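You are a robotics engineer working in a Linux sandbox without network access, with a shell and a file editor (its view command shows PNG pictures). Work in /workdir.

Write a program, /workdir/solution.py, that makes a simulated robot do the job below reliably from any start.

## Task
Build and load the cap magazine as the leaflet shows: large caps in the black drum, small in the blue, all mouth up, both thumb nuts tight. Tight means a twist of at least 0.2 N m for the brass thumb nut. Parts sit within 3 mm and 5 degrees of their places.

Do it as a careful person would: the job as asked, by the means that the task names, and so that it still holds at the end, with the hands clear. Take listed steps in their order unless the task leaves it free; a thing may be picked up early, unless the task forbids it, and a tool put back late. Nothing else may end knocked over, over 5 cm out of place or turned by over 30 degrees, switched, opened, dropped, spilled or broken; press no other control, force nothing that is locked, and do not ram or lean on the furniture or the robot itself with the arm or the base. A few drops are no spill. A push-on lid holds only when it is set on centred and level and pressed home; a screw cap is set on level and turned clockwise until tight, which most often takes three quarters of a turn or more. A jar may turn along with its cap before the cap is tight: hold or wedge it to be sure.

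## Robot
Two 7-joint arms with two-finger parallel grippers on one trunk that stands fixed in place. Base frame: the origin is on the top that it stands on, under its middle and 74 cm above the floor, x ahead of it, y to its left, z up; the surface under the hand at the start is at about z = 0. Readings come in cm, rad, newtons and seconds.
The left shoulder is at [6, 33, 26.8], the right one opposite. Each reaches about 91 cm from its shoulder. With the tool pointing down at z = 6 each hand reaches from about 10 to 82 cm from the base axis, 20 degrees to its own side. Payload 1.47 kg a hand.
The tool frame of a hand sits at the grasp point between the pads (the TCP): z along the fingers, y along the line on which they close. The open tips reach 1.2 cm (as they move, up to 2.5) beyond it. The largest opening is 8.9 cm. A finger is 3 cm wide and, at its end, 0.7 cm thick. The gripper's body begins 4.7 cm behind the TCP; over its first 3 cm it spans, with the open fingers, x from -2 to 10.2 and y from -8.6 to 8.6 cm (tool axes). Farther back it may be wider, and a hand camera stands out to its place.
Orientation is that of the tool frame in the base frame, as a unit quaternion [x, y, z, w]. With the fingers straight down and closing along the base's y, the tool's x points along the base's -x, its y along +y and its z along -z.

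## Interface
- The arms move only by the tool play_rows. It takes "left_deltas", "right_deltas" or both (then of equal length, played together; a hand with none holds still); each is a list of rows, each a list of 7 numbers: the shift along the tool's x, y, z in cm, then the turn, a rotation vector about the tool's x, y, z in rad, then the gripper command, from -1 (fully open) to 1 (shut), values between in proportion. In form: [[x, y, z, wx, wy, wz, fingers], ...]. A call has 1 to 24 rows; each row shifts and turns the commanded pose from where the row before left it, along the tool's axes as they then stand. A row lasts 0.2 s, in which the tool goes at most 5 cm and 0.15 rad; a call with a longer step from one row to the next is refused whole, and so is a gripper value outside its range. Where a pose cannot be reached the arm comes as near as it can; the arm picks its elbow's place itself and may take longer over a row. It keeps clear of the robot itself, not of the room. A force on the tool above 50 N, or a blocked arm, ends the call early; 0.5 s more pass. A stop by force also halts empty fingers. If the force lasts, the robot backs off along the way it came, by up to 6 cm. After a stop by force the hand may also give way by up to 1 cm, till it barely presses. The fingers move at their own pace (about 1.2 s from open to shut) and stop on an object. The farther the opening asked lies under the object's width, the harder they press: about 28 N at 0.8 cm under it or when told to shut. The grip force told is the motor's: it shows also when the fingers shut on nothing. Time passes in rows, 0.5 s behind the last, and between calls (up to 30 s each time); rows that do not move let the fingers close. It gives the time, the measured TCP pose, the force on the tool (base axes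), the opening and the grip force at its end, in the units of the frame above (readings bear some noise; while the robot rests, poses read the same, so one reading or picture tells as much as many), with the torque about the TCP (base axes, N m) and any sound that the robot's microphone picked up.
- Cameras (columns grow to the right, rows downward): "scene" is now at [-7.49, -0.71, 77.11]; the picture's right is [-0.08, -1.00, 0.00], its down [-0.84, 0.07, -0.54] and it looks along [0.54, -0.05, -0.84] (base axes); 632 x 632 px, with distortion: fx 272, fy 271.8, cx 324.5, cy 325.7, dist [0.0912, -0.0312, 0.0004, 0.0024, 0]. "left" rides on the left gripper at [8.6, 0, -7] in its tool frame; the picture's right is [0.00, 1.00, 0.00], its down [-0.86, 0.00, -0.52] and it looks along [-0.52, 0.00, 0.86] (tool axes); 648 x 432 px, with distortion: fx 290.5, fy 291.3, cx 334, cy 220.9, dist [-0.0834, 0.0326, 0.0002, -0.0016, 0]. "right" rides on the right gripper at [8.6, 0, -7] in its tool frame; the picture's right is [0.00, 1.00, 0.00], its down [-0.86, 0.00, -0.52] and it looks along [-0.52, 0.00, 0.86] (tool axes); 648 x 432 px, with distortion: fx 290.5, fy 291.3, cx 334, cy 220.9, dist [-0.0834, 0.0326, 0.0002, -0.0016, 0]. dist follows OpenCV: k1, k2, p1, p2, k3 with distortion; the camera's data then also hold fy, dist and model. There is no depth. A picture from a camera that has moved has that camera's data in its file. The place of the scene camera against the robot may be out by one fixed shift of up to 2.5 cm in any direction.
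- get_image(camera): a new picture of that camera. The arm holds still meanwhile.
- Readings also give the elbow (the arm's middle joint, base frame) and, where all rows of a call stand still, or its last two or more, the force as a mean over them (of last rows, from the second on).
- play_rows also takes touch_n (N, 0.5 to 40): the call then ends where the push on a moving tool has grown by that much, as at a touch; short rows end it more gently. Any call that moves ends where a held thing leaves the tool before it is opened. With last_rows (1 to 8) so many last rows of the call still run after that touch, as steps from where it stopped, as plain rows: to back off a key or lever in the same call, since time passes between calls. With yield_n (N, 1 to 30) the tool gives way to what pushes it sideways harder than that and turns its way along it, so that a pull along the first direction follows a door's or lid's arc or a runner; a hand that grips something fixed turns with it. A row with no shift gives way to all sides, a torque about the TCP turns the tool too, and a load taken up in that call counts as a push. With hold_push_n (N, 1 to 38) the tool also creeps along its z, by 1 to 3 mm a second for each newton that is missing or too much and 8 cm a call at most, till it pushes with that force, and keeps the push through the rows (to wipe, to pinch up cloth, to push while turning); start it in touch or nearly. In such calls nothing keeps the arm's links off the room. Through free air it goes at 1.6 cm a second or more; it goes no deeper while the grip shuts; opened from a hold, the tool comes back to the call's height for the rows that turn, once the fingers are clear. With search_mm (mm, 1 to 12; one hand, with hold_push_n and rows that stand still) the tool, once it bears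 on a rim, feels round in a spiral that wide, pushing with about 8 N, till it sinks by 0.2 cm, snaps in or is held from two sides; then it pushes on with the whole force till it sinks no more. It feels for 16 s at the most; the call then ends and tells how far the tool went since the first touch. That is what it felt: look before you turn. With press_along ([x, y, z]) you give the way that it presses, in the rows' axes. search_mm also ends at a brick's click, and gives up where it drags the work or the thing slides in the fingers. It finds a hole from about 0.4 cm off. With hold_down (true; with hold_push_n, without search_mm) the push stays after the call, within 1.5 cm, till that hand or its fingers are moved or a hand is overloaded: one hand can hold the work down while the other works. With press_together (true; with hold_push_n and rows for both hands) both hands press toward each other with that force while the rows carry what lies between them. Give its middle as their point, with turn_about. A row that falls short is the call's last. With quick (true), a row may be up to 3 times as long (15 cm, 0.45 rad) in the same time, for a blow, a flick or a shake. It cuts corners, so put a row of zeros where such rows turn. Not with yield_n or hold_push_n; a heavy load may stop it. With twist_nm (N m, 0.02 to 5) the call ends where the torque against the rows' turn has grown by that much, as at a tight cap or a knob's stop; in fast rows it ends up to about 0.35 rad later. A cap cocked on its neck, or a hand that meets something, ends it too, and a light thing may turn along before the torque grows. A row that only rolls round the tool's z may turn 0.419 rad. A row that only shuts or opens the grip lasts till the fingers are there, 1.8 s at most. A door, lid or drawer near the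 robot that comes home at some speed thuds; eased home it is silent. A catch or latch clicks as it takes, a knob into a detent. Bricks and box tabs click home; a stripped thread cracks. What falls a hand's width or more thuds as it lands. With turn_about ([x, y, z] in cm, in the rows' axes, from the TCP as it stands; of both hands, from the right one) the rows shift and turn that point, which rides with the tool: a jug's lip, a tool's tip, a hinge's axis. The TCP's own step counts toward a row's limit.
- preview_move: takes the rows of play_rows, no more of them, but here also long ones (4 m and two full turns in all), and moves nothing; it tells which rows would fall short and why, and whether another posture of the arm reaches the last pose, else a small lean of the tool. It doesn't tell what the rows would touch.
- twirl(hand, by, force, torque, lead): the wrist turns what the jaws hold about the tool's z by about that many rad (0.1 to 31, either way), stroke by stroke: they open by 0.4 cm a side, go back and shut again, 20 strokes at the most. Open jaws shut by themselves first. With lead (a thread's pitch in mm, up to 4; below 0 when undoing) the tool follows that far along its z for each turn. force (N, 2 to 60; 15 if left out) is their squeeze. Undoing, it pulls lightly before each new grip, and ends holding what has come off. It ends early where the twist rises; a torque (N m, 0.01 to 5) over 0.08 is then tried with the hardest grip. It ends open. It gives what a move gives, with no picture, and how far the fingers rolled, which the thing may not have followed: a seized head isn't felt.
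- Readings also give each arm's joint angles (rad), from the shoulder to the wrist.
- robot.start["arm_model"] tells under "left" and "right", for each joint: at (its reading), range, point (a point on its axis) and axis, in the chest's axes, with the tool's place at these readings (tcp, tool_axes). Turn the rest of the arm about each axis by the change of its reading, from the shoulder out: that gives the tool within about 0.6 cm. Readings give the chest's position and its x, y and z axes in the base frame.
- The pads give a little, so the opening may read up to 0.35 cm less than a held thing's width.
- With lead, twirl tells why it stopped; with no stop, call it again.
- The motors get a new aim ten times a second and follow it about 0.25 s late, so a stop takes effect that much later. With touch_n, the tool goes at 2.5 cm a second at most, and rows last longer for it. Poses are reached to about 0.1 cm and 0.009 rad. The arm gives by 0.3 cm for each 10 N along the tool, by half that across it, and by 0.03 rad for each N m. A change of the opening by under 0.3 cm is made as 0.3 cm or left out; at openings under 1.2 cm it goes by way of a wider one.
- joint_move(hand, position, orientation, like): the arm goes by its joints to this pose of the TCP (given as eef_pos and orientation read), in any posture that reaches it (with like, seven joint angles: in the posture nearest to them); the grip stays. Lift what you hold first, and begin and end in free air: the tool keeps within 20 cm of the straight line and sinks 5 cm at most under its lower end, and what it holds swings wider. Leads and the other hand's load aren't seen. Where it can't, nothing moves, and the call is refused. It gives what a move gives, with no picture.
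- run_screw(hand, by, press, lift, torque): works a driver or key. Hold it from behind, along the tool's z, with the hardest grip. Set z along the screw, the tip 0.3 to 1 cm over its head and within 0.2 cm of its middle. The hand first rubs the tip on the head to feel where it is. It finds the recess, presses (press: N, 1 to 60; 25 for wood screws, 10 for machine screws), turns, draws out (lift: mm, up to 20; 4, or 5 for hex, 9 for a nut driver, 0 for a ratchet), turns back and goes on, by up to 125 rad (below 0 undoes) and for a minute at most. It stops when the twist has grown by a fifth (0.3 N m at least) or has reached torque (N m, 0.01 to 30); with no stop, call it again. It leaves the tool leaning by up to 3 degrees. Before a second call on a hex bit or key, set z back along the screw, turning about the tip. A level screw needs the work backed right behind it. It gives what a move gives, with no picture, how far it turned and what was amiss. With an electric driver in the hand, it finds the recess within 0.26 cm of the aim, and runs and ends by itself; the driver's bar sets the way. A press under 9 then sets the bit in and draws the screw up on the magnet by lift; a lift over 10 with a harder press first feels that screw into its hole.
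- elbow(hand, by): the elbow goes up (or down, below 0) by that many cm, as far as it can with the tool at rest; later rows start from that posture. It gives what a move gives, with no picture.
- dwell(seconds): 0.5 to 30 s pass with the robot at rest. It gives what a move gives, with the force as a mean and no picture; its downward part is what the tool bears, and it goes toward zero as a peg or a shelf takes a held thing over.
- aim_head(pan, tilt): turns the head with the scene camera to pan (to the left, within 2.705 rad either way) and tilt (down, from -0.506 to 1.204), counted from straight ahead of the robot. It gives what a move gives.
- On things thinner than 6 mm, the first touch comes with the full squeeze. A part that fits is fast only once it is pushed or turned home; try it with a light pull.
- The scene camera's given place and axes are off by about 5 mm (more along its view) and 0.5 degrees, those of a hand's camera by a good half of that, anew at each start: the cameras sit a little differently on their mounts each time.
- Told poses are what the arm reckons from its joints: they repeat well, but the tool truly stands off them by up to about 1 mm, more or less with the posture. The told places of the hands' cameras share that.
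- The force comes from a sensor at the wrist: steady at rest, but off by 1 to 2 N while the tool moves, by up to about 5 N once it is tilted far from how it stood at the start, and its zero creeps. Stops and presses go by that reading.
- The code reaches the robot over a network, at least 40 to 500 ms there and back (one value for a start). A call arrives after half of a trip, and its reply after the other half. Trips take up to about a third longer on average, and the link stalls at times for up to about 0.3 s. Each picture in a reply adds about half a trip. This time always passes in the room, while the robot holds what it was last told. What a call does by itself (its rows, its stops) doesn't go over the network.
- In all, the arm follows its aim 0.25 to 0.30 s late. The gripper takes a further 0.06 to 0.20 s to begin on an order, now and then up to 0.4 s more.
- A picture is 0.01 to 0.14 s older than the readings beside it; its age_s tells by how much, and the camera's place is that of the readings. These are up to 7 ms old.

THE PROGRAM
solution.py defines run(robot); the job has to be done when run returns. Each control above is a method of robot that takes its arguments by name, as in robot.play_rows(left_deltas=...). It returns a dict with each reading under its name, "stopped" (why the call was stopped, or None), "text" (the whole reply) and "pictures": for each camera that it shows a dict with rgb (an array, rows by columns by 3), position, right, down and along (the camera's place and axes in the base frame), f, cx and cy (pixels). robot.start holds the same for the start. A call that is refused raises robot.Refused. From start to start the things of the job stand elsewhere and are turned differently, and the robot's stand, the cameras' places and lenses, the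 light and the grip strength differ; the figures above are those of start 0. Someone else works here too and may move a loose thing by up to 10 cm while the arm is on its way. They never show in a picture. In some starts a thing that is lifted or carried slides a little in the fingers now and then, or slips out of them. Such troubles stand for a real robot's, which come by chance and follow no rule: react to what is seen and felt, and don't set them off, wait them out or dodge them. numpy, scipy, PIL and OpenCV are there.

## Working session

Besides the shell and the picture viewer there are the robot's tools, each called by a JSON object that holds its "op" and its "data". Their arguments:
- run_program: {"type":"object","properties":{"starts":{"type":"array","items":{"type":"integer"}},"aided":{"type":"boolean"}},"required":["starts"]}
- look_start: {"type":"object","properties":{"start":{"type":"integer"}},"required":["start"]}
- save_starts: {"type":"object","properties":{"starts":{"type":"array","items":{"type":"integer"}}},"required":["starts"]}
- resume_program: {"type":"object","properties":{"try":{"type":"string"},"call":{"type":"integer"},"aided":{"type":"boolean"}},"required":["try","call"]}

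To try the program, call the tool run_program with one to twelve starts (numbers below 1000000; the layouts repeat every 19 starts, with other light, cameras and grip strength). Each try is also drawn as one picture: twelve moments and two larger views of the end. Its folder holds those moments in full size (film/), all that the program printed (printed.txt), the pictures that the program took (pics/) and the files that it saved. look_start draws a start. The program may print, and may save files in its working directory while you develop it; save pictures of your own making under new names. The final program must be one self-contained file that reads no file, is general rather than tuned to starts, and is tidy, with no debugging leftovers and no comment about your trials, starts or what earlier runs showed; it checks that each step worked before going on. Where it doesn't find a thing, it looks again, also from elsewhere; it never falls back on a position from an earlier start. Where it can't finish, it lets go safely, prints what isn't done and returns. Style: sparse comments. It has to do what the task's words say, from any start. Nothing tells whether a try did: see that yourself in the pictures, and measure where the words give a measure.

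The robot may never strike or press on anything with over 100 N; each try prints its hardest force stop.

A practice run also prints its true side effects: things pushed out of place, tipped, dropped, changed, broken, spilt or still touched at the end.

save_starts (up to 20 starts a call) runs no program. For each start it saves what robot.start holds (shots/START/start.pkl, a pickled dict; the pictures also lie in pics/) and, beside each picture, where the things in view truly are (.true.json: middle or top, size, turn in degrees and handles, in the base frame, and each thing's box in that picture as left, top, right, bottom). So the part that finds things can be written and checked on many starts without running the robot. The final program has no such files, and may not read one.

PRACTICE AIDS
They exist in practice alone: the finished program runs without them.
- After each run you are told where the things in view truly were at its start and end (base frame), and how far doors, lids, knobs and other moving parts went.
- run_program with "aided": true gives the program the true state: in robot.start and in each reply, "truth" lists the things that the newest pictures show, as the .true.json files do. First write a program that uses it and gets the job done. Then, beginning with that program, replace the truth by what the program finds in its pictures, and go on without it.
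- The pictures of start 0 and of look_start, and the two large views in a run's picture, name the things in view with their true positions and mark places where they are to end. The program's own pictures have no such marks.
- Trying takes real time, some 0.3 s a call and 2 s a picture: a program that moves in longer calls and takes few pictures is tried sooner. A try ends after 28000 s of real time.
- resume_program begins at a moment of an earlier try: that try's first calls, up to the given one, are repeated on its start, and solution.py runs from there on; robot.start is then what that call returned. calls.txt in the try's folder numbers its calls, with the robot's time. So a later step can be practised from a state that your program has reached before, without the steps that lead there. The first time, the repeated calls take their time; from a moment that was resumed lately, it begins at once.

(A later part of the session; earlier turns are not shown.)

```bash
cd /workdir; cat src/d_*.py src/f_*.py
```

```text
def find_base(view):
    """The orange plate, or None. Which way round it lies is left open."""
    orange = ramp(view.colour[..., 0] - view.colour[..., 2], 0.3, 0.9)
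    for blob in view.blobs(orange)[:6]:
        pose, short, long = view.footprint(blob, BASE_TOP)
        if 10 < short < 17 and 22 < long < 31:
            pose, score, _ = view.fit(pose, [BASE.body], slides(1.0, 0.06), orange)
            if score > 0.35:
                return pose
    return None


def find_leaflet(view, base):
    """The base turned so that its x points to the leaflet, and the middle of the leaflet's front foot."""
    face = [LEAFLET[LEAFLET[:, 0] < LEAFLET_LEAN / 2 + 0.1]]
    fits = []
    for bench in (base, base @ yawed(np.pi)):
        for ahead, aside in itertools.product((22, 28), (-8, 0, 8)):
            start = bench @ frame((ahead, aside, 0))
            pose, score, _ = view.fit(start, face, slides(4, 0.1), 1 - view.tints["table"], gap=1.5)
            fits.append((score, bench, pose))
    score, bench, pose = max(fits, key=lambda fit: fit[0])
    return (bench, pose) if score > 0.3 else None


def find_screws(view, bench, reach=0.3):
    """Index and measured place of each of the base's screws that shows clearly."""
    found = []
    for index, screw in enumerate(SCREWS):
        pose, score, seen = view.fit(bench @ frame(screw), [SCREW], slides(reach), -view.colour[..., 0], gap=1.3)
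        if score > 0.3 and seen > 0.9 and unit(place_of(view.eye) - place_of(pose))[2] > 0.55:
            found.append((index, place_of(pose)))
    return found


def calibrate(sights, bench):
    """Adjusts the base's pose, and each hand's offset and camera mount, to sights (hand, view, screw, pixel)."""
    hands = sorted({sight[0] for sight in sights})

    def unpack(x):
        fixes = {hand: (frame((*m[6:], 0)), frame(m[:3], m[3:6])) for hand, m in zip(hands, x[3:].reshape(-1, 8))}
        return bench @ frame((x[0], x[1], 0), x[2] * UP), fixes

    def errors(x):
        pose, fixes = unpack(x)
        out = [(x[3:].reshape(-1, 8) / (0.8, 0.8, 0.8, 0.015, 0.015, 0.015, 0.3, 0.3)).ravel()]
        for hand, view, index, pixel in sights:
            view.correct(*fixes[hand])
            out.append(view.project(carried(pose, SCREWS)[index]) - pixel)
        return np.concatenate(out)

    x = np.zeros(3 + 8 * len(hands))
    for loss in ("soft_l1", "cauchy"):
        x = least_squares(errors, x, loss=loss, f_scale=0.7, x_scale="jac").x
    return (*unpack(x), np.median(abs(errors(x))))


def fit_cover(view, knob):
    """Turns the faint pane about its knob till its outline fits."""
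    poses = knob @ yawed(np.arange(0, np.pi, 0.05))
    gap = max(1.5, 0.3 * view.scale(place_of(knob)))
    pose = max(poses, key=lambda p: view.rate(p, *view.contour(p, PANE[:1]), view.colour, gap)[0])
    return view.fit(pose, PANE, slides(0.4, 0.05))


def facing(view, pose):
    return dot(pose[:3, 2], unit(place_of(view.eye) - place_of(pose)))


def hollow_match(view, kind, pose):
    """From -1 to 1: whether a cap's deep red hollow shows where this pose has its mouth."""
    hollow, body = view.tints["hollow"], view.shadow(carried(pose, kind.body)) & (view.open > 0)
    mouth = view.shadow(carried(pose, kind.edges[1]), 1) & body & (facing(view, pose) > 0.1)

    def peak(area):
        return np.percentile(hollow[area], 88) if area.sum() > 5 else 0.0

    return (2 * peak(mouth) - 1) * ramp(facing(view, pose), 0.1, 0.5) - peak(body & ~mouth)


def fit_round(view, kinds, pixel, floor):
    """The cap or nut, upright or fallen over, that best explains a patch: score, share in sight, thing."""
    def attempt(kind, pitch, heading=0.0):
        lift = kind.radius if pitch == np.pi / 2 else kind.height / 2
        start = frame(view.ground(pixel, floor + lift)) @ yawed(heading) @ pitched(pitch)
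        ways = slides(0.4 * kind.radius, 0.35 * (pitch == np.pi / 2))
        pose, score, seen = view.fit(start @ frame((0, 0, -kind.height / 2)), [kind.body], ways,
                                     view.tints["metal"], gap=1.2)
        hollow = hollow_match(view, kind, pose) if kind in CAPS else -2.0 * (pitch > 0)
        doubt = pitch * (0.035 + 0.08 * (1 - seen)) - hollow * (0.12 if hollow > 0 else 0.04)
        return (score - doubt) * (seen > 0.35), score, seen, Thing(kind, pose)

    fits = [attempt(kind, 0.0) for kind in kinds]
    if max(fit[0] for fit in fits) < 0.76:
        fits += [attempt(kind, np.pi) for kind in kinds]
        fits += [attempt(kind, np.pi / 2, heading) for kind in kinds for heading in np.arange(6) * np.pi / 3]
    return max(fits, key=lambda fit: fit[0])[1:]


def fit_flat(view, kind, pixel, floor):
    """A drum, a holder or the cover's knob fitted to a patch: score, share in sight, thing."""
    lift = 2.0 if kind is COVER else 1.0
    start = frame(view.ground(pixel, floor + lift) - lift * UP)
    ways = slides(0.4 * kind.radius, 0.4 * (kind is HOLDER))
    fits = [view.fit(start @ yawed(yaw), [kind.body], ways, view.tints[kind.tint], gap=1.2)
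            for yaw in np.arange(4 if kind is HOLDER else 1) * np.pi / 4]
    pose, score, seen = max(fits, key=lambda fit: fit[1] * (fit[2] > 0.55))
    return score, seen, Thing(kind, pose)


def identify(view, kinds, pixel, depth, floor):
    """The thing on a floor that best explains a patch around a pixel, with depth pixels to the patch's edge."""
    spot = view.ground(pixel, floor + 1)
    size = depth / view.scale(spot)
    core = pixel + depth * box((-0.6, -0.3, 0, 0.3, 0.6), (-0.6, -0.3, 0, 0.3, 0.6), (0,))[:, :2]
    if kinds[0].tint in METALS:
        tint = max(METALS, key=lambda name: view.sample(view.tints[name], core).sum())
        kinds = [kind for kind in kinds if kind.tint == tint and 0.45 < size / kind.radius < 3]
        bright = np.median(view.sample(view.warmth, core)) > 0.3 + 0.2 * (floor > 0)
        fits = [fit_round(view, kinds, pixel, floor)] if kinds and bright else []
    else:
        fits = [fit_flat(view, kind, pixel, floor) for kind in kinds if 0.35 < size / kind.radius < 1.5]
    score, seen, thing = max(fits, key=lambda fit: fit[0], default=(0, 0, None))
    if seen < 0.55 or score < (0.33 if floor else 0.42):
        return None
    rim = view.project(lathe((thing.kind.radius + 1.8, 0), at=thing.middle))
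    if not floor and (view.sample(view.tints["table"], rim) * view.sample(view.open, rim)).mean() < 0.25:
        return None
    if thing.kind is COVER:
        thing.pose, outline, _ = fit_cover(view, thing.pose)
        if outline < 0.33:
            return None
    thing.quality = score * seen * min(1.0, view.scale(spot) / 14)
    return thing


def find_things(view, kinds, floor_under):
    """The things of these kinds in a view; floor_under gives a pixel's floor, or None to pass it over."""
    things = []
    for tint in ("metal", "blue", "dark", "white"):
        wanted = [kind for kind in kinds if kind.tint == tint or tint == "metal" and kind.tint in METALS]
        for blob in view.blobs(view.tints[tint]) if wanted else ():
            spot = view.ground(blob.mean(0))
            if np.linalg.norm(spot - place_of(view.eye)) > 60 or cv2.contourArea(blob) < 0.4 * view.scale(spot) ** 2:
                continue
            patch = cv2.fillPoly(np.zeros(view.size, np.uint8), [blob], 1)
            for _ in range(3):
                depth = cv2.distanceTransform(np.pad(patch, 1), cv2.DIST_L2, 5)[1:-1, 1:-1]
                peak = np.array(np.unravel_index(depth.argmax(), depth.shape)[::-1], float)
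                core = np.argwhere(depth > 0.8 * depth.max())[:, ::-1]
                pixel = core[np.linalg.norm(core - peak, axis=1) <= depth.max()].mean(0) if len(core) else peak
                floor = floor_under(pixel) if depth.max() > 2 else None
                thing = None if floor is None else identify(view, wanted, pixel, depth.max(), floor)
                if thing is None:
                    break
                things.append(thing)
                patch[view.shadow(carried(thing.pose, thing.kind.body), 2)] = 0
    return things


def fit_level(view, kind, pose):
    """Fits a thing closely by sliding and turning it on what it rests on; gives its pose and score."""
    if kind in DRUMS:
        poses = pose @ yawed(np.linspace(-0.5, 0.5, 15) * kind.period)
        pose = max(poses, key=lambda p: view.rate(p, *view.contour(p, kind.edges[1:]), view.colour, 2.5)[0])
    edges = kind.edges if facing(view, pose) > 0.3 else kind.edges[:1]
    turn = 0.04 if kind.period else 0.12 * (abs(pose[2, 2]) < 0.5)
    pose, score, seen = view.fit(pose, edges, slides(0.2, turn))
    return pose, score * (seen > 0.4)


def refine(view, thing):
    return fit_level(view, thing.kind, thing.pose)


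def fit_held(view, kind, pose):
    """Where a thing sits between the pads, in which it may have slid or turned."""
    ways = np.array([(0, 0, 0.5, 0, 0, 0)] + [(0, 0, 0, 0, 0, 0.08)] * (kind.period > 0))
    found, score, _ = view.fit(pose, kind.edges, ways)
    before, _ = view.rate(pose, *view.contour(pose, kind.edges), view.colour, 1.0)
    return found if score > max(0.35, before + 0.1 * (kind in CAPS)) and found[2, 3] < pose[2, 3] + 0.2 else pose


def sits(view, seat, within=0.25):
    """Whether a view shows a part in its seat."""
    kind = seat.kind
    if kind in CAPS:
        if view.tints is None:
            view.grade()
        rims = [lathe((kind.radius, kind.height)), kind.edges[1]]
        pose, score, seen = view.fit(seat.pose, rims, slides(0.2))
        ring = view.project(carried(pose, lathe((0.6 * kind.radius, kind.height))))
        score *= seen > 0.6 and view.sample(view.tints["metal"], ring).mean() > 0.5
    else:
        pose, score = fit_level(view, kind, seat.pose)
    turn = wrap(yaw_of(pose) - yaw_of(seat.pose), kind.period) if kind.period else 0.0
    return score > kind.clear and apart(pose, seat.pose) < within and abs(turn) < 0.07


# What is known about the table.

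WALL = 47.0


def prisms_of(kind, pose):
    x, y, z = place_of(pose)
    if pose[2, 2] > 0.999:
        return [(x, y, yaw_of(pose), *solid[:3], -1, z + solid[3]) for solid in kind.solids]
    body = carried(pose, np.vstack([kind.body, kind.shell]))
    (x, y), sides, angle = cv2.minAreaRect(body[:, :2].astype(np.float32))
    corner = min(sides) / 4
    return [(x, y, np.radians(angle), *(np.divide(sides, 2) - corner), corner, -1, body[:, 2].max())]


def beside(spots, prisms):
    """The distance over the table from each spot to the nearest of the prisms."""
    flat = np.array(prisms, float).reshape(-1, 8) * (1, 1, 1, 1, 1, 1, 0, 0) + (0, 0, 0, 0, 0, 0, -99, 99)
    return clearance(np.insert(spots, 3, 0, axis=-1)[..., None, :], flat, 99.0)


class Table:
    def __init__(self, bench, leaflet):
        self.bench = bench
        self.leaflet = np.linalg.inv(bench) @ leaflet
        self.loose, self.seats = [], []
        self.spots = carried(bench, box(np.arange(-40, 45, 3.0), np.arange(-62, 63, 3.0), (0,)))
        self.bare = np.zeros(len(self.spots), bool)
        self.unseen = np.ones(len(self.spots), bool)

    @property
    def posts(self):
        return self.bench @ frame(box((0,), (-POST_OFFSET, POST_OFFSET), (0,)))

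    def lay_out(self, blue_end):
        """Works out the places of all parts, in the leaflet's order."""
        posts = self.posts[::int(blue_end)]
        self.seats = [Seat(kind, raised(post, BASE_TOP)) for kind, post in zip(DRUMS, posts)]
        for kind, floor, post in zip(CAPS, POCKET_FLOORS, posts):
            pockets = sorted(raised(post @ POCKETS, floor), key=lambda pocket: apart(pocket, self.bench).round(1))
            self.seats += [Seat(kind, pocket, mouth=BASE_TOP + DISC_TOP) for pocket in pockets]
        self.seats += [Seat(COVER, raised(self.bench, POST_TOP)), *[Seat(NUT, raised(p, NUT_FOOT)) for p in posts]]

    @property
    def mounted(self):
        return [seat for seat in self.seats if seat.filled]

    def like(self, kind):
        return [thing for thing in self.loose if thing.kind is kind]

    def missing(self, kinds, counts=lambda thing: True):
        things = [*filter(counts, self.loose), *self.mounted]
        return [kind for kind in kinds if sum(t.kind is kind for t in things) < kind.count]

    def furniture(self):
        def prism(pose, *size):
            return (*place_of(pose)[:2], yaw_of(pose), *size)

        found = [*prisms_of(BASE, self.bench), prism(self.bench @ frame((WALL + 50, 0, 0)), 50, 200, 0, -1, 200)]
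        for post in self.posts:
            found += [prism(post, 0, 0, 0.8, -1, POST_TOP), prism(post, 0, 0, 0.45, -1, STUD_TOP)]
        for share in np.arange(8) / 8:
            front = share * LEAFLET_LEAN
            step = self.bench @ self.leaflet @ frame(((front + LEAFLET_DEPTH) / 2, 0, 0))
            found.append(prism(step, (LEAFLET_DEPTH - front) / 2, 21.5, 0.7, -1, (share + 0.15) * LEAFLET_TOP))
        return np.array(found)

    def obstacles(self, without=None):
        things = [t for t in self.loose + self.mounted if t is not without]
        return np.vstack([self.furniture(), KEEP_OUT, *[prisms_of(t.kind, t.pose) for t in things]])

    def ledges(self):
        """The flat tops on which a dropped part may come to lie, highest first."""
        flat = [Thing(BASE, self.bench), *[t for t in self.loose + self.mounted if t.kind.period and t.upright]]
        return sorted((prisms_of(t.kind, t.pose)[0] for t in flat), key=lambda prism: -prism[-1])

    def floor_under(self, view, pixel):
        for ledge in self.ledges():
            if beside(view.ground(pixel, ledge[-1] + 0.7), ledge) < 0.1:
                return ledge[-1]
        return None

    def absorb(self, view):
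        """Brings the list of loose things up to date from a view."""
        view.hide([carried(self.bench @ self.leaflet, LEAFLET * (1, 1.03, 1.05))])
        view.hide([slab(hx + r - 0.3, hy + r - 0.3, r - 0.3, *np.linspace(low, high, 4)) + (x, y, 0)
                   for x, y, _, hx, hy, r, low, high in np.vstack([MAST[:4], COLUMNS])])
        view.hide([carried(seat.pose, seat.kind.body) for seat in self.mounted if not seat.kind.period])
        whole, base = view.open.copy(), carried(self.bench, BASE.body)
        view.hide([base, *[carried(seat.pose, seat.kind.edges[0]) for seat in self.mounted]])
        view.grade()
        found = find_things(view, LOOSE, lambda pixel: 0.0)
        ledges = self.ledges()
        self.merge(view, [t for t in found if t.kind.period or beside(t.middle, ledges) > 0])
        self.note_seen(view)
        view.open = whole
        self.find_strays(view, view.shadow(base, 2))
        view.open = whole

    def find_strays(self, view, base):
        """Looks for the parts that are not on the table on top of the magazine and of other things."""
        kinds = self.missing({seat.kind: None for seat in self.seats}, lambda thing: thing.on_table)
        if not kinds:
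            return
        view.open = view.open.copy()
        for seat in self.seats:
            if seat.kind in kinds and seat.kind in CAPS and not seat.filled and sits(view, seat):
                seat.filled = True
                view.hide([carried(seat.pose, seat.kind.body)])
                self.loose = [thing for thing in self.loose if not self.same_place(thing, seat)]
            if seat.filled and seat.kind in DRUMS:
                base &= ~view.shadow(carried(seat.pose, seat.kind.body * (0.97, 0.97, 1)))
            if seat.filled and seat.kind.period:
                view.tints[seat.kind.tint][view.shadow(carried(seat.pose, seat.kind.body), 3)] = 0
        view.discount(base)
        view.hide([carried(post, POST) for post in self.posts])
        view.hide([carried(t.pose, t.kind.body) for t in self.loose if t.on_table and not t.kind.period])
        self.merge(view, find_things(view, kinds, lambda pixel: self.floor_under(view, pixel)))

    def merge(self, view, found):
        for old in list(self.loose):
            rivals = [new for new in found if self.same_place(old, new)]
            if rivals:
                new = max(rivals, key=lambda thing: thing.quality)
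                moved = np.linalg.norm(old.middle - new.middle) > 0.8 and new.quality > 0.45
                if new.quality > 0.85 * old.quality or moved:
                    new.disturbed = old.disturbed or moved
                    self.loose.remove(old)
                else:
                    found = [thing for thing in found if thing is not new]
            elif self.is_gone(view, old):
                self.loose.remove(old)
        self.loose += found

    def note_seen(self, view):
        pixels = view.project(self.spots)
        sharp = np.linalg.norm(self.spots - place_of(view.eye), axis=1) < 50
        sharp &= (self.spots - place_of(view.eye)) @ view.eye[:3, 2] > 1
        clear = cv2.erode(view.open, np.ones((15, 15)))
        self.unseen &= ~(sharp & (view.sample(clear, pixels) > 0.9))
        self.bare |= sharp & (view.sample(clear * view.tints["table"], pixels) > 0.6)

    @staticmethod
    def same_place(a, b):
        gap = np.linalg.norm((a.middle - b.middle)[:2])
        if a.kind is b.kind:
            return gap < 1.2 * a.kind.solids[0][2] + a.kind.solids[0][3] / 4 + 2 * a.kind.solids[0][0]
        return gap < 1.1

    @staticmethod
    def is_gone(view, thing):
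        ray = thing.middle - place_of(view.eye)
        if np.linalg.norm(ray) > 50 or ray @ view.eye[:3, 2] < 3:
            return False
        area = view.shadow(carried(thing.pose, thing.kind.body)) & (view.open > 0)
        if area.sum() < 1.5 * (thing.kind.radius * view.scale(thing.middle)) ** 2:
            return False
        return view.tints[thing.kind.tint][area].mean() < 0.3

    def doubt(self, place, reach):
        """Has the table around a place looked at again."""
        self.unseen |= np.linalg.norm((self.spots - place)[:, :2], axis=1) < reach

    def forget(self, thing):
        if thing in self.loose:
            self.loose.remove(thing)
        self.doubt(thing.middle, 14)
```

```bash
cd /workdir; cat src/e_*.py src/g_*.py
```

```text
# The robot.

SHOULDERS = {"left": np.array([6.0, 33.0, 26.8]), "right": np.array([6.0, -33.0, 26.8])}
JOINT_LOW = np.array([-1.4, -1.25, -1.0, -0.5, -2.6, 0.3, -2.85])
JOINT_HIGH = np.array([2.9, 1.9, 1.0, 3.1, 2.6, 2.5, 2.85])
CAMERA = np.array([8.6, 0.0, -7.0])
OPEN = 8.8
PAD = 1.5
# Prisms: x, y, yaw, half x, half y, corner radius, bottom, top.
MAST = np.array([(0, 0, 0, 0, 0, 5.2, 0, 5.5), (-2, 0, 0, 8.8, 2, 0.9, 5, 11), (-1.5, 0, 0, 1, 0, 2.7, 5, 24),
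                 (-5, 0, 0, 2, 0, 3, 24, 46), (-8, 0, 0, 2, 0, 3.5, 46, 70), (-8, 0, 0, 2, 3, 7, 68, 90)], float)
COLUMNS = np.array([(x, y, 0, 0, 0, *size) for x, y, _ in SHOULDERS.values()
                    for size in ((6.4, 0, 1.5), (5.3, 0, 17), (7.5, 17, 34))], float)
KEEP_OUT = np.vstack([MAST, COLUMNS, [(x, y, 0, 0, 0, 7.2, 0, 3) for x, y, _ in SHOULDERS.values()]])


class Trouble(Exception):
    """A step went wrong in a way that another attempt may put right."""


class Refusal(Trouble):
    """The robot would not do what was asked, and has not moved."""


def unhindered(stopped):
    if stopped:
        raise Trouble(stopped)


def hand_down(yaw=0.0, tilt=0.0):
    """Fingers down; the camera is toward the robot at yaw 0 and sinks as the tilt grows."""
    return yawed(yaw) @ pitched(np.pi - np.asarray(tilt, float))


def tip_length(width):
    return np.interp(width, (2.2, 3.1, 4.4, 6.7, 8.9), (2.51, 2.47, 2.35, 1.96, 1.22))


def finger_clouds(width):
    """Convex pieces of the gripper that its own camera sees, in the tool frame."""
    half, tip = width / 2, tip_length(width)
    clouds = [box((-2.1, 2.1), (-4.4, 4.4), (-4.9, -7))]
    for s in (-1, 1):
        clouds += [box((-PAD, PAD), (s * half, s * (half + 0.65)), (tip, tip - 4.3)),
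                   box((-1, 1), (s * half, s * (half + 1.2)), (tip - 1.2, tip - 4.3)),
                   np.r_[box((-PAD, PAD), (s * half, s * (half + 1.6)), (tip - 3.9, tip - 5.3)),
                         box((-PAD, PAD), (s * 1.2, s * 3), (-6.5,))],
                   np.r_[box((-0.8, 0.8), (s * half, s * (half + 1.6)), (tip - 4.4,)),
                         box((-0.8, 0.8), (s * (0.75 * half + 5.1),), (-4.2 - 0.1 * width, -5.4))]]
    return clouds


def hand_balls(width):
    """Points and balls (x, y, z, radius) that cover the hand, in the tool frame."""
    half, tip = width / 2, tip_length(width)
    side = [(x, y, tip - z, 0) for x, y, z in box(np.linspace(-PAD, PAD, 5), (half, half + 0.65), (0, 0.9))]
    side += [(x, y, tip - z, 0) for x, y, z in box((-PAD, PAD), (half, half + 0.65), (1.8, 2.8, 3.8))]
    side += [(x, half + 1.2, tip - z, 0) for x in (-1, 0, 1) for z in (1.1, 2.4)]
    side += [(x, half + 0.7, tip - 4.7, 1.0) for x in (-0.6, 0.6)]
    side += [(0, half + 2.3, -4.3, 1.1), (0, 0.75 * half + 4.1, -5.3, 1.1), (0, 2.3, -7, 2.4), (0, 1.2, -10.5, 3.2),
             (0, 1, -14, 3.8), (0, 4.6, -15, 1.6), (-1.1, 3.9, -5.5, 1), (1.1, 3.9, -5.5, 1), (-5.3, 1.3, -8.3, 0.4)]
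    middle = [(0, 0, -7, 2.3), (9.4, 0, -8.3, 2.0), (6.3, 0, -11, 1.2), (-3.8, 0, -9.9, 2.0), (0, 0, -18, 4.2),
              (0, 0, -22.5, 4.6), (0, 0, -27, 5.0)]
    return np.array(side + [(x, -y, z, r) for x, y, z, r in side] + middle)


def posture(side, poses):
    """Joint angles with the elbow up, and their slack (below 0 if out of reach)."""
    shoulder, along = SHOULDERS[side], poses[..., :3, 2]
    upper, fore = np.hypot(5.25, 29.3), np.hypot(7.75, 34.25)
    flange = place_of(poses) - 24.7 * along - shoulder
    crank = unit(cross(cross(UP, place_of(poses) - shoulder), -along))
    for _ in range(8):
        wrist = flange - 7.6 * crank
        span, out = np.linalg.norm(wrist, axis=-1), unit(wrist * (1, 1, 0))
        lean = np.arctan2(dot(wrist, out), wrist[..., 2])
        first = lean - np.arccos(np.clip((upper ** 2 + span ** 2 - fore ** 2) / (2 * upper * span), -1, 1))
        second = lean + np.arccos(np.clip((fore ** 2 + span ** 2 - upper ** 2) / (2 * fore * span), -1, 1))
        second = second + np.arctan2(7.75, 34.25)
        forearm = out * np.sin(second)[..., None] + UP * np.cos(second)[..., None]
        across = cross(UP, out)
        hinge = unit(cross(forearm, along))
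        hinge = hinge * np.sign(dot(hinge, across))[..., None]
        crank = cross(along, hinge)

    def angle(a, b, axis):
        return np.arctan2(dot(cross(a, b), axis), dot(a, b))

    sign = -1 if side == "left" else 1
    lift = first - np.arctan2(5.25, 29.3)
    joints = np.stack([sign * np.arctan2(out[..., 1], out[..., 0]), lift, 0 * lift, second - lift,
                       sign * angle(across, hinge, forearm), angle(forearm, along, hinge),
                       sign * angle(crank, poses[..., :3, 0], along)], -1)
    room = np.minimum(upper + fore - 0.8 - span, dot(flange, out) - 10)
    room = np.where(np.linalg.norm(flange - 7.6 * crank - wrist, axis=-1) < 0.2, room, -1)
    return joints, np.minimum(room / 4, np.minimum(joints - JOINT_LOW, JOINT_HIGH - joints).min(-1) / 0.3)


def placed_balls(poses, balls):
    centres = carried(poses, balls[:, :3])
    return np.concatenate([centres, np.broadcast_to(balls[:, 3:], centres.shape[:-1] + (1,))], -1)


def clearance(balls, prisms, within=5.0):
    """Least gap between each set of balls and any of the prisms, as far as it is within a distance."""
    sets = balls.reshape(-1, *balls.shape[-2:])
    low = (sets[..., :3] - sets[..., 3:]).min(0, initial=np.inf)[:, None] - within
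    high = (sets[..., :3] + sets[..., 3:]).max(0, initial=-np.inf)[:, None] + within
    reach = (np.hypot(prisms[:, 3], prisms[:, 4]) + prisms[:, 5])[:, None]
    near = (low < np.c_[prisms[:, :2] + reach, prisms[:, 7]]) & (high > np.c_[prisms[:, :2] - reach, prisms[:, 6]])
    ball, prism = np.nonzero(near.all(-1))
    x, y, yaw, half_x, half_y, corner, bottom, top = prisms[prism].astype(np.float32).T
    at_x, at_y, at_z, radius = np.moveaxis(balls.astype(np.float32), -1, 0)[..., ball]
    dx, dy = at_x - x, at_y - y
    u, v = abs(dx * np.cos(yaw) + dy * np.sin(yaw)) - half_x, abs(dy * np.cos(yaw) - dx * np.sin(yaw)) - half_y

    def outside(a, b):
        return np.hypot(np.maximum(a, 0), np.maximum(b, 0)) + np.minimum(np.maximum(a, b), 0)

    return (outside(outside(u, v) - corner, np.maximum(at_z - top, bottom - at_z)) - radius).min(-1, initial=within)


def line(start, end, stride, spin=None):
    """Evenly spaced poses after start up to end; spin is the turn about the vertical, which may be the long way."""
    spin = wrap(yaw_of(end) - yaw_of(start)) if spin is None else spin
    rest = turn_of(np.linalg.inv(start) @ yawed(-spin) @ end)
    shift = place_of(end) - place_of(start)
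    count = max(np.linalg.norm(shift) / stride, (abs(spin) + np.linalg.norm(rest)) / min(0.14, 0.04 * stride + 0.01))
    share = np.linspace(0, 1, int(count) + 2)[1:]
    poses = yawed(share * spin) @ start @ frame(turn=np.outer(share, rest))
    poses[:, :3, 3] = place_of(start) + np.outer(share, shift)
    return poses


class Arm:
    def __init__(self, robot, side, readings):
        self.robot, self.side, self.readings = robot, side, readings
        self.model = {key: np.array(value, float) for key, value in robot.start["arm_model"][side].items()}
        self.tool = frame(self.model["tcp"], Rotation.from_matrix(self.model["tool_axes"].T).as_rotvec())
        self.offset = self.mount = np.eye(4)
        self.opening = OPEN

    @property
    def pose(self):
        turn = Rotation.from_quat(self.readings[self.side + "_orientation"]).as_rotvec()
        return self.offset @ frame(self.readings[self.side + "_eef_pos"], turn)

    @property
    def width(self):
        return self.readings[self.side + "_width"]

    @property
    def joints(self):
        return np.array(self.readings[self.side + "_joint angles"])

    @property
    def holds(self):
        return self.width > self.opening + 0.35

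    def call(self, control, **arguments):
        try:
            reply = getattr(self.robot, control)(**arguments)
        except self.robot.Refused as refusal:
            raise Refusal(f"{control} was refused: {refusal}") from refusal
        self.readings.update(reply)
        return reply.get("stopped")

    def rows(self, poses):
        steps = np.linalg.inv(np.concatenate([[self.pose], poses[:-1]])) @ poses
        fingers = np.clip(1 - (self.opening + 0.04) / 4.44, -1, 1)
        return np.c_[place_of(steps), turn_of(steps), np.full(len(steps), fingers)].round(6).tolist()

    def follow(self, poses, **options):
        """Plays rows through the poses; gives the reason if that was stopped."""
        rows = self.rows(poses)
        for first in range(0, len(rows), 24):
            stopped = self.call("play_rows", **{self.side + "_deltas": rows[first:first + 24]}, **options)
            if stopped:
                return stopped
        return None

    def reaches(self, goal):
        """Whether the robot will let the tool go straight to a pose."""
        preview = self.robot.preview_move(**{self.side + "_deltas": self.rows(goal[None])})
        return "fall short" not in preview["text"]

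    def slide(self, goal, stride=3.0, **options):
        return self.follow(line(self.pose, goal, stride), **options)

    def lower(self, goal, stride, **options):
        """Comes straight down to a pose; gives the height by which it stays short."""
        drop = self.pose[2, 3] - goal[2, 3]
        self.follow(raised(goal, np.linspace(drop, 0, int(abs(drop) / stride) + 2)[1:]), **options)
        return self.pose[2, 3] - goal[2, 3]

    def feel(self, width_mm, force):
        down = -self.pose[2, :3]
        self.follow(self.pose[None], hold_push_n=force, search_mm=width_mm, press_along=down.tolist())

    def open(self, opening):
        if abs(opening - self.width) > 0.3:
            self.grip(opening)
        self.opening = opening

    def grip(self, opening):
        self.opening = opening
        self.follow(self.pose[None])

    def swing(self, goal):
        return self.call("joint_move", hand=self.side, position=(place_of(goal) - place_of(self.offset)).tolist(),
                         orientation=Rotation.from_matrix(goal[:3, :3]).as_quat().tolist(),
                         like=posture(self.side, goal)[0].tolist())

    def chain(self, joints):
        """For joint angles: a point on each joint's axis, the axes, and the tool's pose."""
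        points, axes = self.model["point"], self.model["axis"]
        links = frame(points, (joints - self.model["at"])[..., None] * axes) @ frame(-points)
        moved = frame(SHOULDERS[self.side] * UP)
        for k in range(7):
            moved = links[..., k, :, :] = moved @ links[..., k, :, :]
        return carried(links, points[:, None])[..., 0, :], dot(links[..., :3, :3], axes[:, None]), moved @ self.tool

    def track(self, joints, poses):
        """The joint angles that rows through these poses bring about, or None if the arm can't follow."""
        path = []
        for pose in poses:
            for _ in range(2):
                points, axes, tool = self.chain(joints)
                error = np.r_[(place_of(pose) - place_of(tool)) / 100, turn_of(pose @ np.linalg.inv(tool))]
                lever = np.c_[cross(axes, place_of(tool) - points) / 100, axes]
                joints = joints + lever @ np.linalg.solve(lever.T @ lever + 1e-5 * np.eye(6), error)
            if abs(error).max() > 0.004 or (abs(joints - self.model["range"].T) < 0.08).any():
                return None
            path.append(joints)

    def drift(self, joints, pose):
        """How far the upper arm has strayed from its usual posture."""
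        return abs(joints - posture(self.side, pose)[0])[:3].max()

    def arc(self, joints, goal):
        """The joint angles along a swing to a pose, or None if that would stray too far to be allowed."""
        end, slack = posture(self.side, goal)
        path = np.linspace(joints, end, int(abs(end - joints).max() / 0.04) + 12)
        places = place_of(self.chain(path)[2])
        sag = places[[0, -1], 2].min() - places[:, 2].min()
        bulge = np.linalg.norm(places - np.linspace(places[0], places[-1], len(path)), axis=1).max()
        return path if slack > 0 and sag < 3.5 and bulge < 17 else None

    def balls(self, joints, width, load=()):
        """Balls that cover the arm, its hand and the points of a load."""
        points, axes, tool = self.chain(joints)
        upper, elbow, wrist = np.moveaxis(points, -2, 0)[2:5]
        outer, back, aside = np.moveaxis(axes, -2, 0)[3:6] * np.sign(SHOULDERS[self.side][1])
        links = [(upper, 5.5), (elbow, 5.5), (elbow + 6.3 * outer, 5.3), (wrist + 27 * back, 6),
                 (wrist + 27 * back + 6 * outer, 5.3), (wrist + 18 * back, 5), (wrist + 9 * back + 4 * aside, 5.3),
                 (wrist + 6 * aside, 5), (wrist, 5.8)]
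        links = np.stack([np.insert(centre, 3, radius, axis=-1) for centre, radius in links], -2)
        hand = np.vstack([hand_balls(width), np.insert(np.reshape(load, (-1, 3)), 3, 0, axis=1)])
        return np.concatenate([placed_balls(tool, hand), links], -2)

    def prisms(self, pose):
        """The arm in a pose, as an obstacle to the other one."""
        balls = [*self.balls(posture(self.side, pose)[0], OPEN), (*SHOULDERS[self.side], 7.5)]
        return np.array([(x, y, 0, 0, 0, r + 2, z - r - 1, z + r + 1) for x, y, z, r in balls if r > 1.5])

    def look(self):
        """A picture from the hand's camera, taken once the arm has come to rest."""
        for _ in range(3):
            before = place_of(self.pose)
            self.call("get_image", camera=self.side)
            if np.linalg.norm(place_of(self.pose) - before) < 0.22:
                break
        view = View(self.readings["pictures"][self.side])
        view.correct(self.offset, self.mount)
        view.hide([carried(self.pose, cloud) for cloud in finger_clouds(self.width)])
        return view


# Getting about.

SPINS = np.arange(24) * np.pi / 12
LIFT = 4.2


class Mover:
    """Moves one arm at a time over the table while the other one is parked."""

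    def __init__(self, robot):
        self.robot = robot
        self.readings = dict(robot.start)
        self.arms = [Arm(robot, side, self.readings) for side in SHOULDERS]
        self.active = None
        self.table = None
        self.berths, self.troubles = {}, []

    def other(self, arm):
        return self.arms[1 - self.arms.index(arm)]

    @staticmethod
    def folded(arm, outward):
        bearing = outward * np.sign(SHOULDERS[arm.side][1])
        return frame(SHOULDERS[arm.side] * (1, 1, 0)) @ yawed(bearing) @ frame((31, 0, 39)) @ hand_down(np.pi)

    def parking(self, arm):
        """A pose in which an arm is out of the other's way, and the room that it takes there."""
        if arm not in self.berths:
            walls = np.vstack([self.table.furniture(), MAST])
            poses = [self.folded(arm, outward) for outward in (1.1, 0.5, 0.0)]
            pose = next((p for p in poses if self.gaps(arm, posture(arm.side, p)[0], OPEN, walls) > 4), poses[-1])
            self.berths[arm] = pose, arm.prisms(pose)
        return self.berths[arm]

    def park(self):
        self.go(self.active, self.parking(self.active)[0])

    def use(self, arm):
        if self.active not in (arm, None):
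            self.park()
        self.active = arm

    def obstacles(self, arm, without=None):
        return np.vstack([self.table.obstacles(without), self.parking(self.other(arm))[1]])

    @staticmethod
    def gaps(arm, joints, width, obstacles, load=(), skim=False):
        """The room around the arm at these joint angles; with skim, what it stays just above doesn't count."""
        balls = arm.balls(joints, width, load)
        lowest = balls[..., 2] - balls[..., 3]
        if skim:
            obstacles = obstacles[obstacles[:, 7] > lowest.min() - 0.08]
        return np.minimum(clearance(balls, obstacles), (lowest + (balls[..., 3] == 0)).min(-1))

    def strain(self, arm, poses, width, obstacles, rise=0.0):
        """What it costs to come straight down to each pose; infinite where that can't be done."""
        cost = np.zeros(len(poses))
        for lifted in {0.0, rise}:
            joints, slack = posture(arm.side, raised(poses, lifted))
            cost += np.where(slack > 0, 0.6 * (1 - np.clip(slack, 0, 1)) ** 2 + 6 * ramp(joints[:, 0], 1.2, 1.7), np.inf)
            able = np.isfinite(cost)
            if able.any():
                gap = self.gaps(arm, joints[able], width, obstacles, skim=True)
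                cost[able] += np.where(gap > 0.05, 4 * (1 - np.clip(gap / 0.9, 0, 1)) ** 2, np.inf)
        return cost

    def travel(self, arm, poses):
        """Roughly the seconds that it takes to get to each pose."""
        start = arm.pose if self.active in (arm, None) else self.parking(arm)[0]
        roll = abs(posture(arm.side, poses)[0][..., 6] - posture(arm.side, start)[0][6])
        change = 4.0 * (self.active not in (arm, None))
        return np.linalg.norm(place_of(poses) - place_of(start), axis=-1) / 25 + roll + change

    def ways(self, arm, start, goal, by_rows):
        """Lists of legs (end, spin) to try, the better ones first; a leg without a spin is a swing by the joints."""
        def level(pose, height):
            return raised(pose, max(0.0, height - pose[2, 3]))

        top = max(start[2, 3], goal[2, 3])
        heights = [0, *(top + np.array([0, 1.5, 3, 6, 10])), *[h for h in (24, 32, 39) if h > top + 12]]
        short = wrap(yaw_of(goal) - yaw_of(start))
        manners = [(short, short - 2 * np.pi * np.sign(short)), (None,)]
        for spins in manners if by_rows else manners[::-1]:
            for height, spin in itertools.product(heights, spins):
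                yield [(level(start, height), 0.0), (level(goal, height), spin), (goal, 0.0)]
        for bearing, height, first, last in itertools.product((0.0, -0.5), (39, 22), (0, 14, 30), (0, 14, 30)):
            hub = raised(self.folded(arm, bearing), height - 39)
            yield [(level(start, first), 0.0), (hub, None), (level(goal, last), None), (goal, 0.0)]

    def way(self, arm, goal, load, refused):
        """The legs (start, end, spin) of a way that is as clear as a margin asks, or else as its ends are."""
        obstacles, width = self.obstacles(arm), max(arm.width, arm.opening)
        ends = self.gaps(arm, np.array([arm.joints, posture(arm.side, goal)[0]]), width, obstacles, load).min()
        by_rows = dot(arm.pose[:3, 2], goal[:3, 2]) > 0.6 and (len(load) > 0 or self.travel(arm, goal) < 0.7)
        for share, way in itertools.product((1.0, 0.45), self.ways(arm, arm.pose, goal, by_rows)):
            legs, start, joints = [], arm.pose, arm.joints
            for end, spin in way:
                if np.allclose(start, end, atol=0.01):
                    continue
                if spin is None and (len(refused) > 2 or any(np.allclose(end, to, atol=2) for to in refused)):
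                    break
                path = arm.arc(joints, end) if spin is None else arm.track(joints, line(start, end, 1.2, spin))
                margin = min(share * (1.8 if spin is None else 1.1), ends - 0.15)
                if path is None or arm.drift(path[-1], end) > max(0.7, arm.drift(joints, start) + 0.15):
                    break
                if self.gaps(arm, path, width, obstacles, load).min() < margin:
                    break
                legs.append((start, end, spin))
                start, joints = end, path[-1]
            else:
                return legs
        raise Trouble("there is no free way")

    def go(self, arm, goal, load=(), refused=()):
        """Moves the tool, and the points of a load given in its frame, to a pose."""
        self.use(arm)
        for swings, legs in itertools.groupby(self.way(arm, goal, load, refused), lambda leg: leg[2] is None):
            if swings:
                for _, end, _ in legs:
                    try:
                        unhindered(arm.swing(end))
                    except Refusal:
                        return self.go(arm, goal, load, (*refused, end))
            else:
                poses = np.concatenate([line(a, b, 3.5 if len(load) else 4.5, spin) for a, b, spin in legs])
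                unhindered(arm.follow(np.concatenate([poses, poses[-1:]])))
        if np.linalg.norm(place_of(arm.pose) - place_of(goal)) > 1.0:
            raise Trouble("the arm fell short")

    def lookout(self, arms, target, distance, roll=None):
        """An arm and its pose for looking down at a target from a distance."""
        options = []
        for arm, tilt in itertools.product(arms, (-0.35, 0.0, -0.6, 0.3)):
            poses = frame(target) @ hand_down(SPINS, tilt) @ frame(-CAMERA - distance * np.array([-0.45, 0, 0.89]))
            cost = self.strain(arm, poses, OPEN, self.obstacles(arm)) + 2.5 * abs(tilt + 0.3)
            joints = posture(arm.side, poses)[0]
            cost += 5 * (self.gaps(arm, joints, OPEN, self.obstacles(arm)) < 2.5)
            if roll is None:
                cost += 0.3 * self.travel(arm, poses)
            else:
                cost += 3 * abs(joints[:, 6] - roll)
            options.append((cost.min(), arm, poses[cost.argmin()]))
        cost, arm, pose = min(options, key=lambda option: option[0])
        if not np.isfinite(cost):
            raise Trouble("there is no place to look from")
        return arm, pose
```

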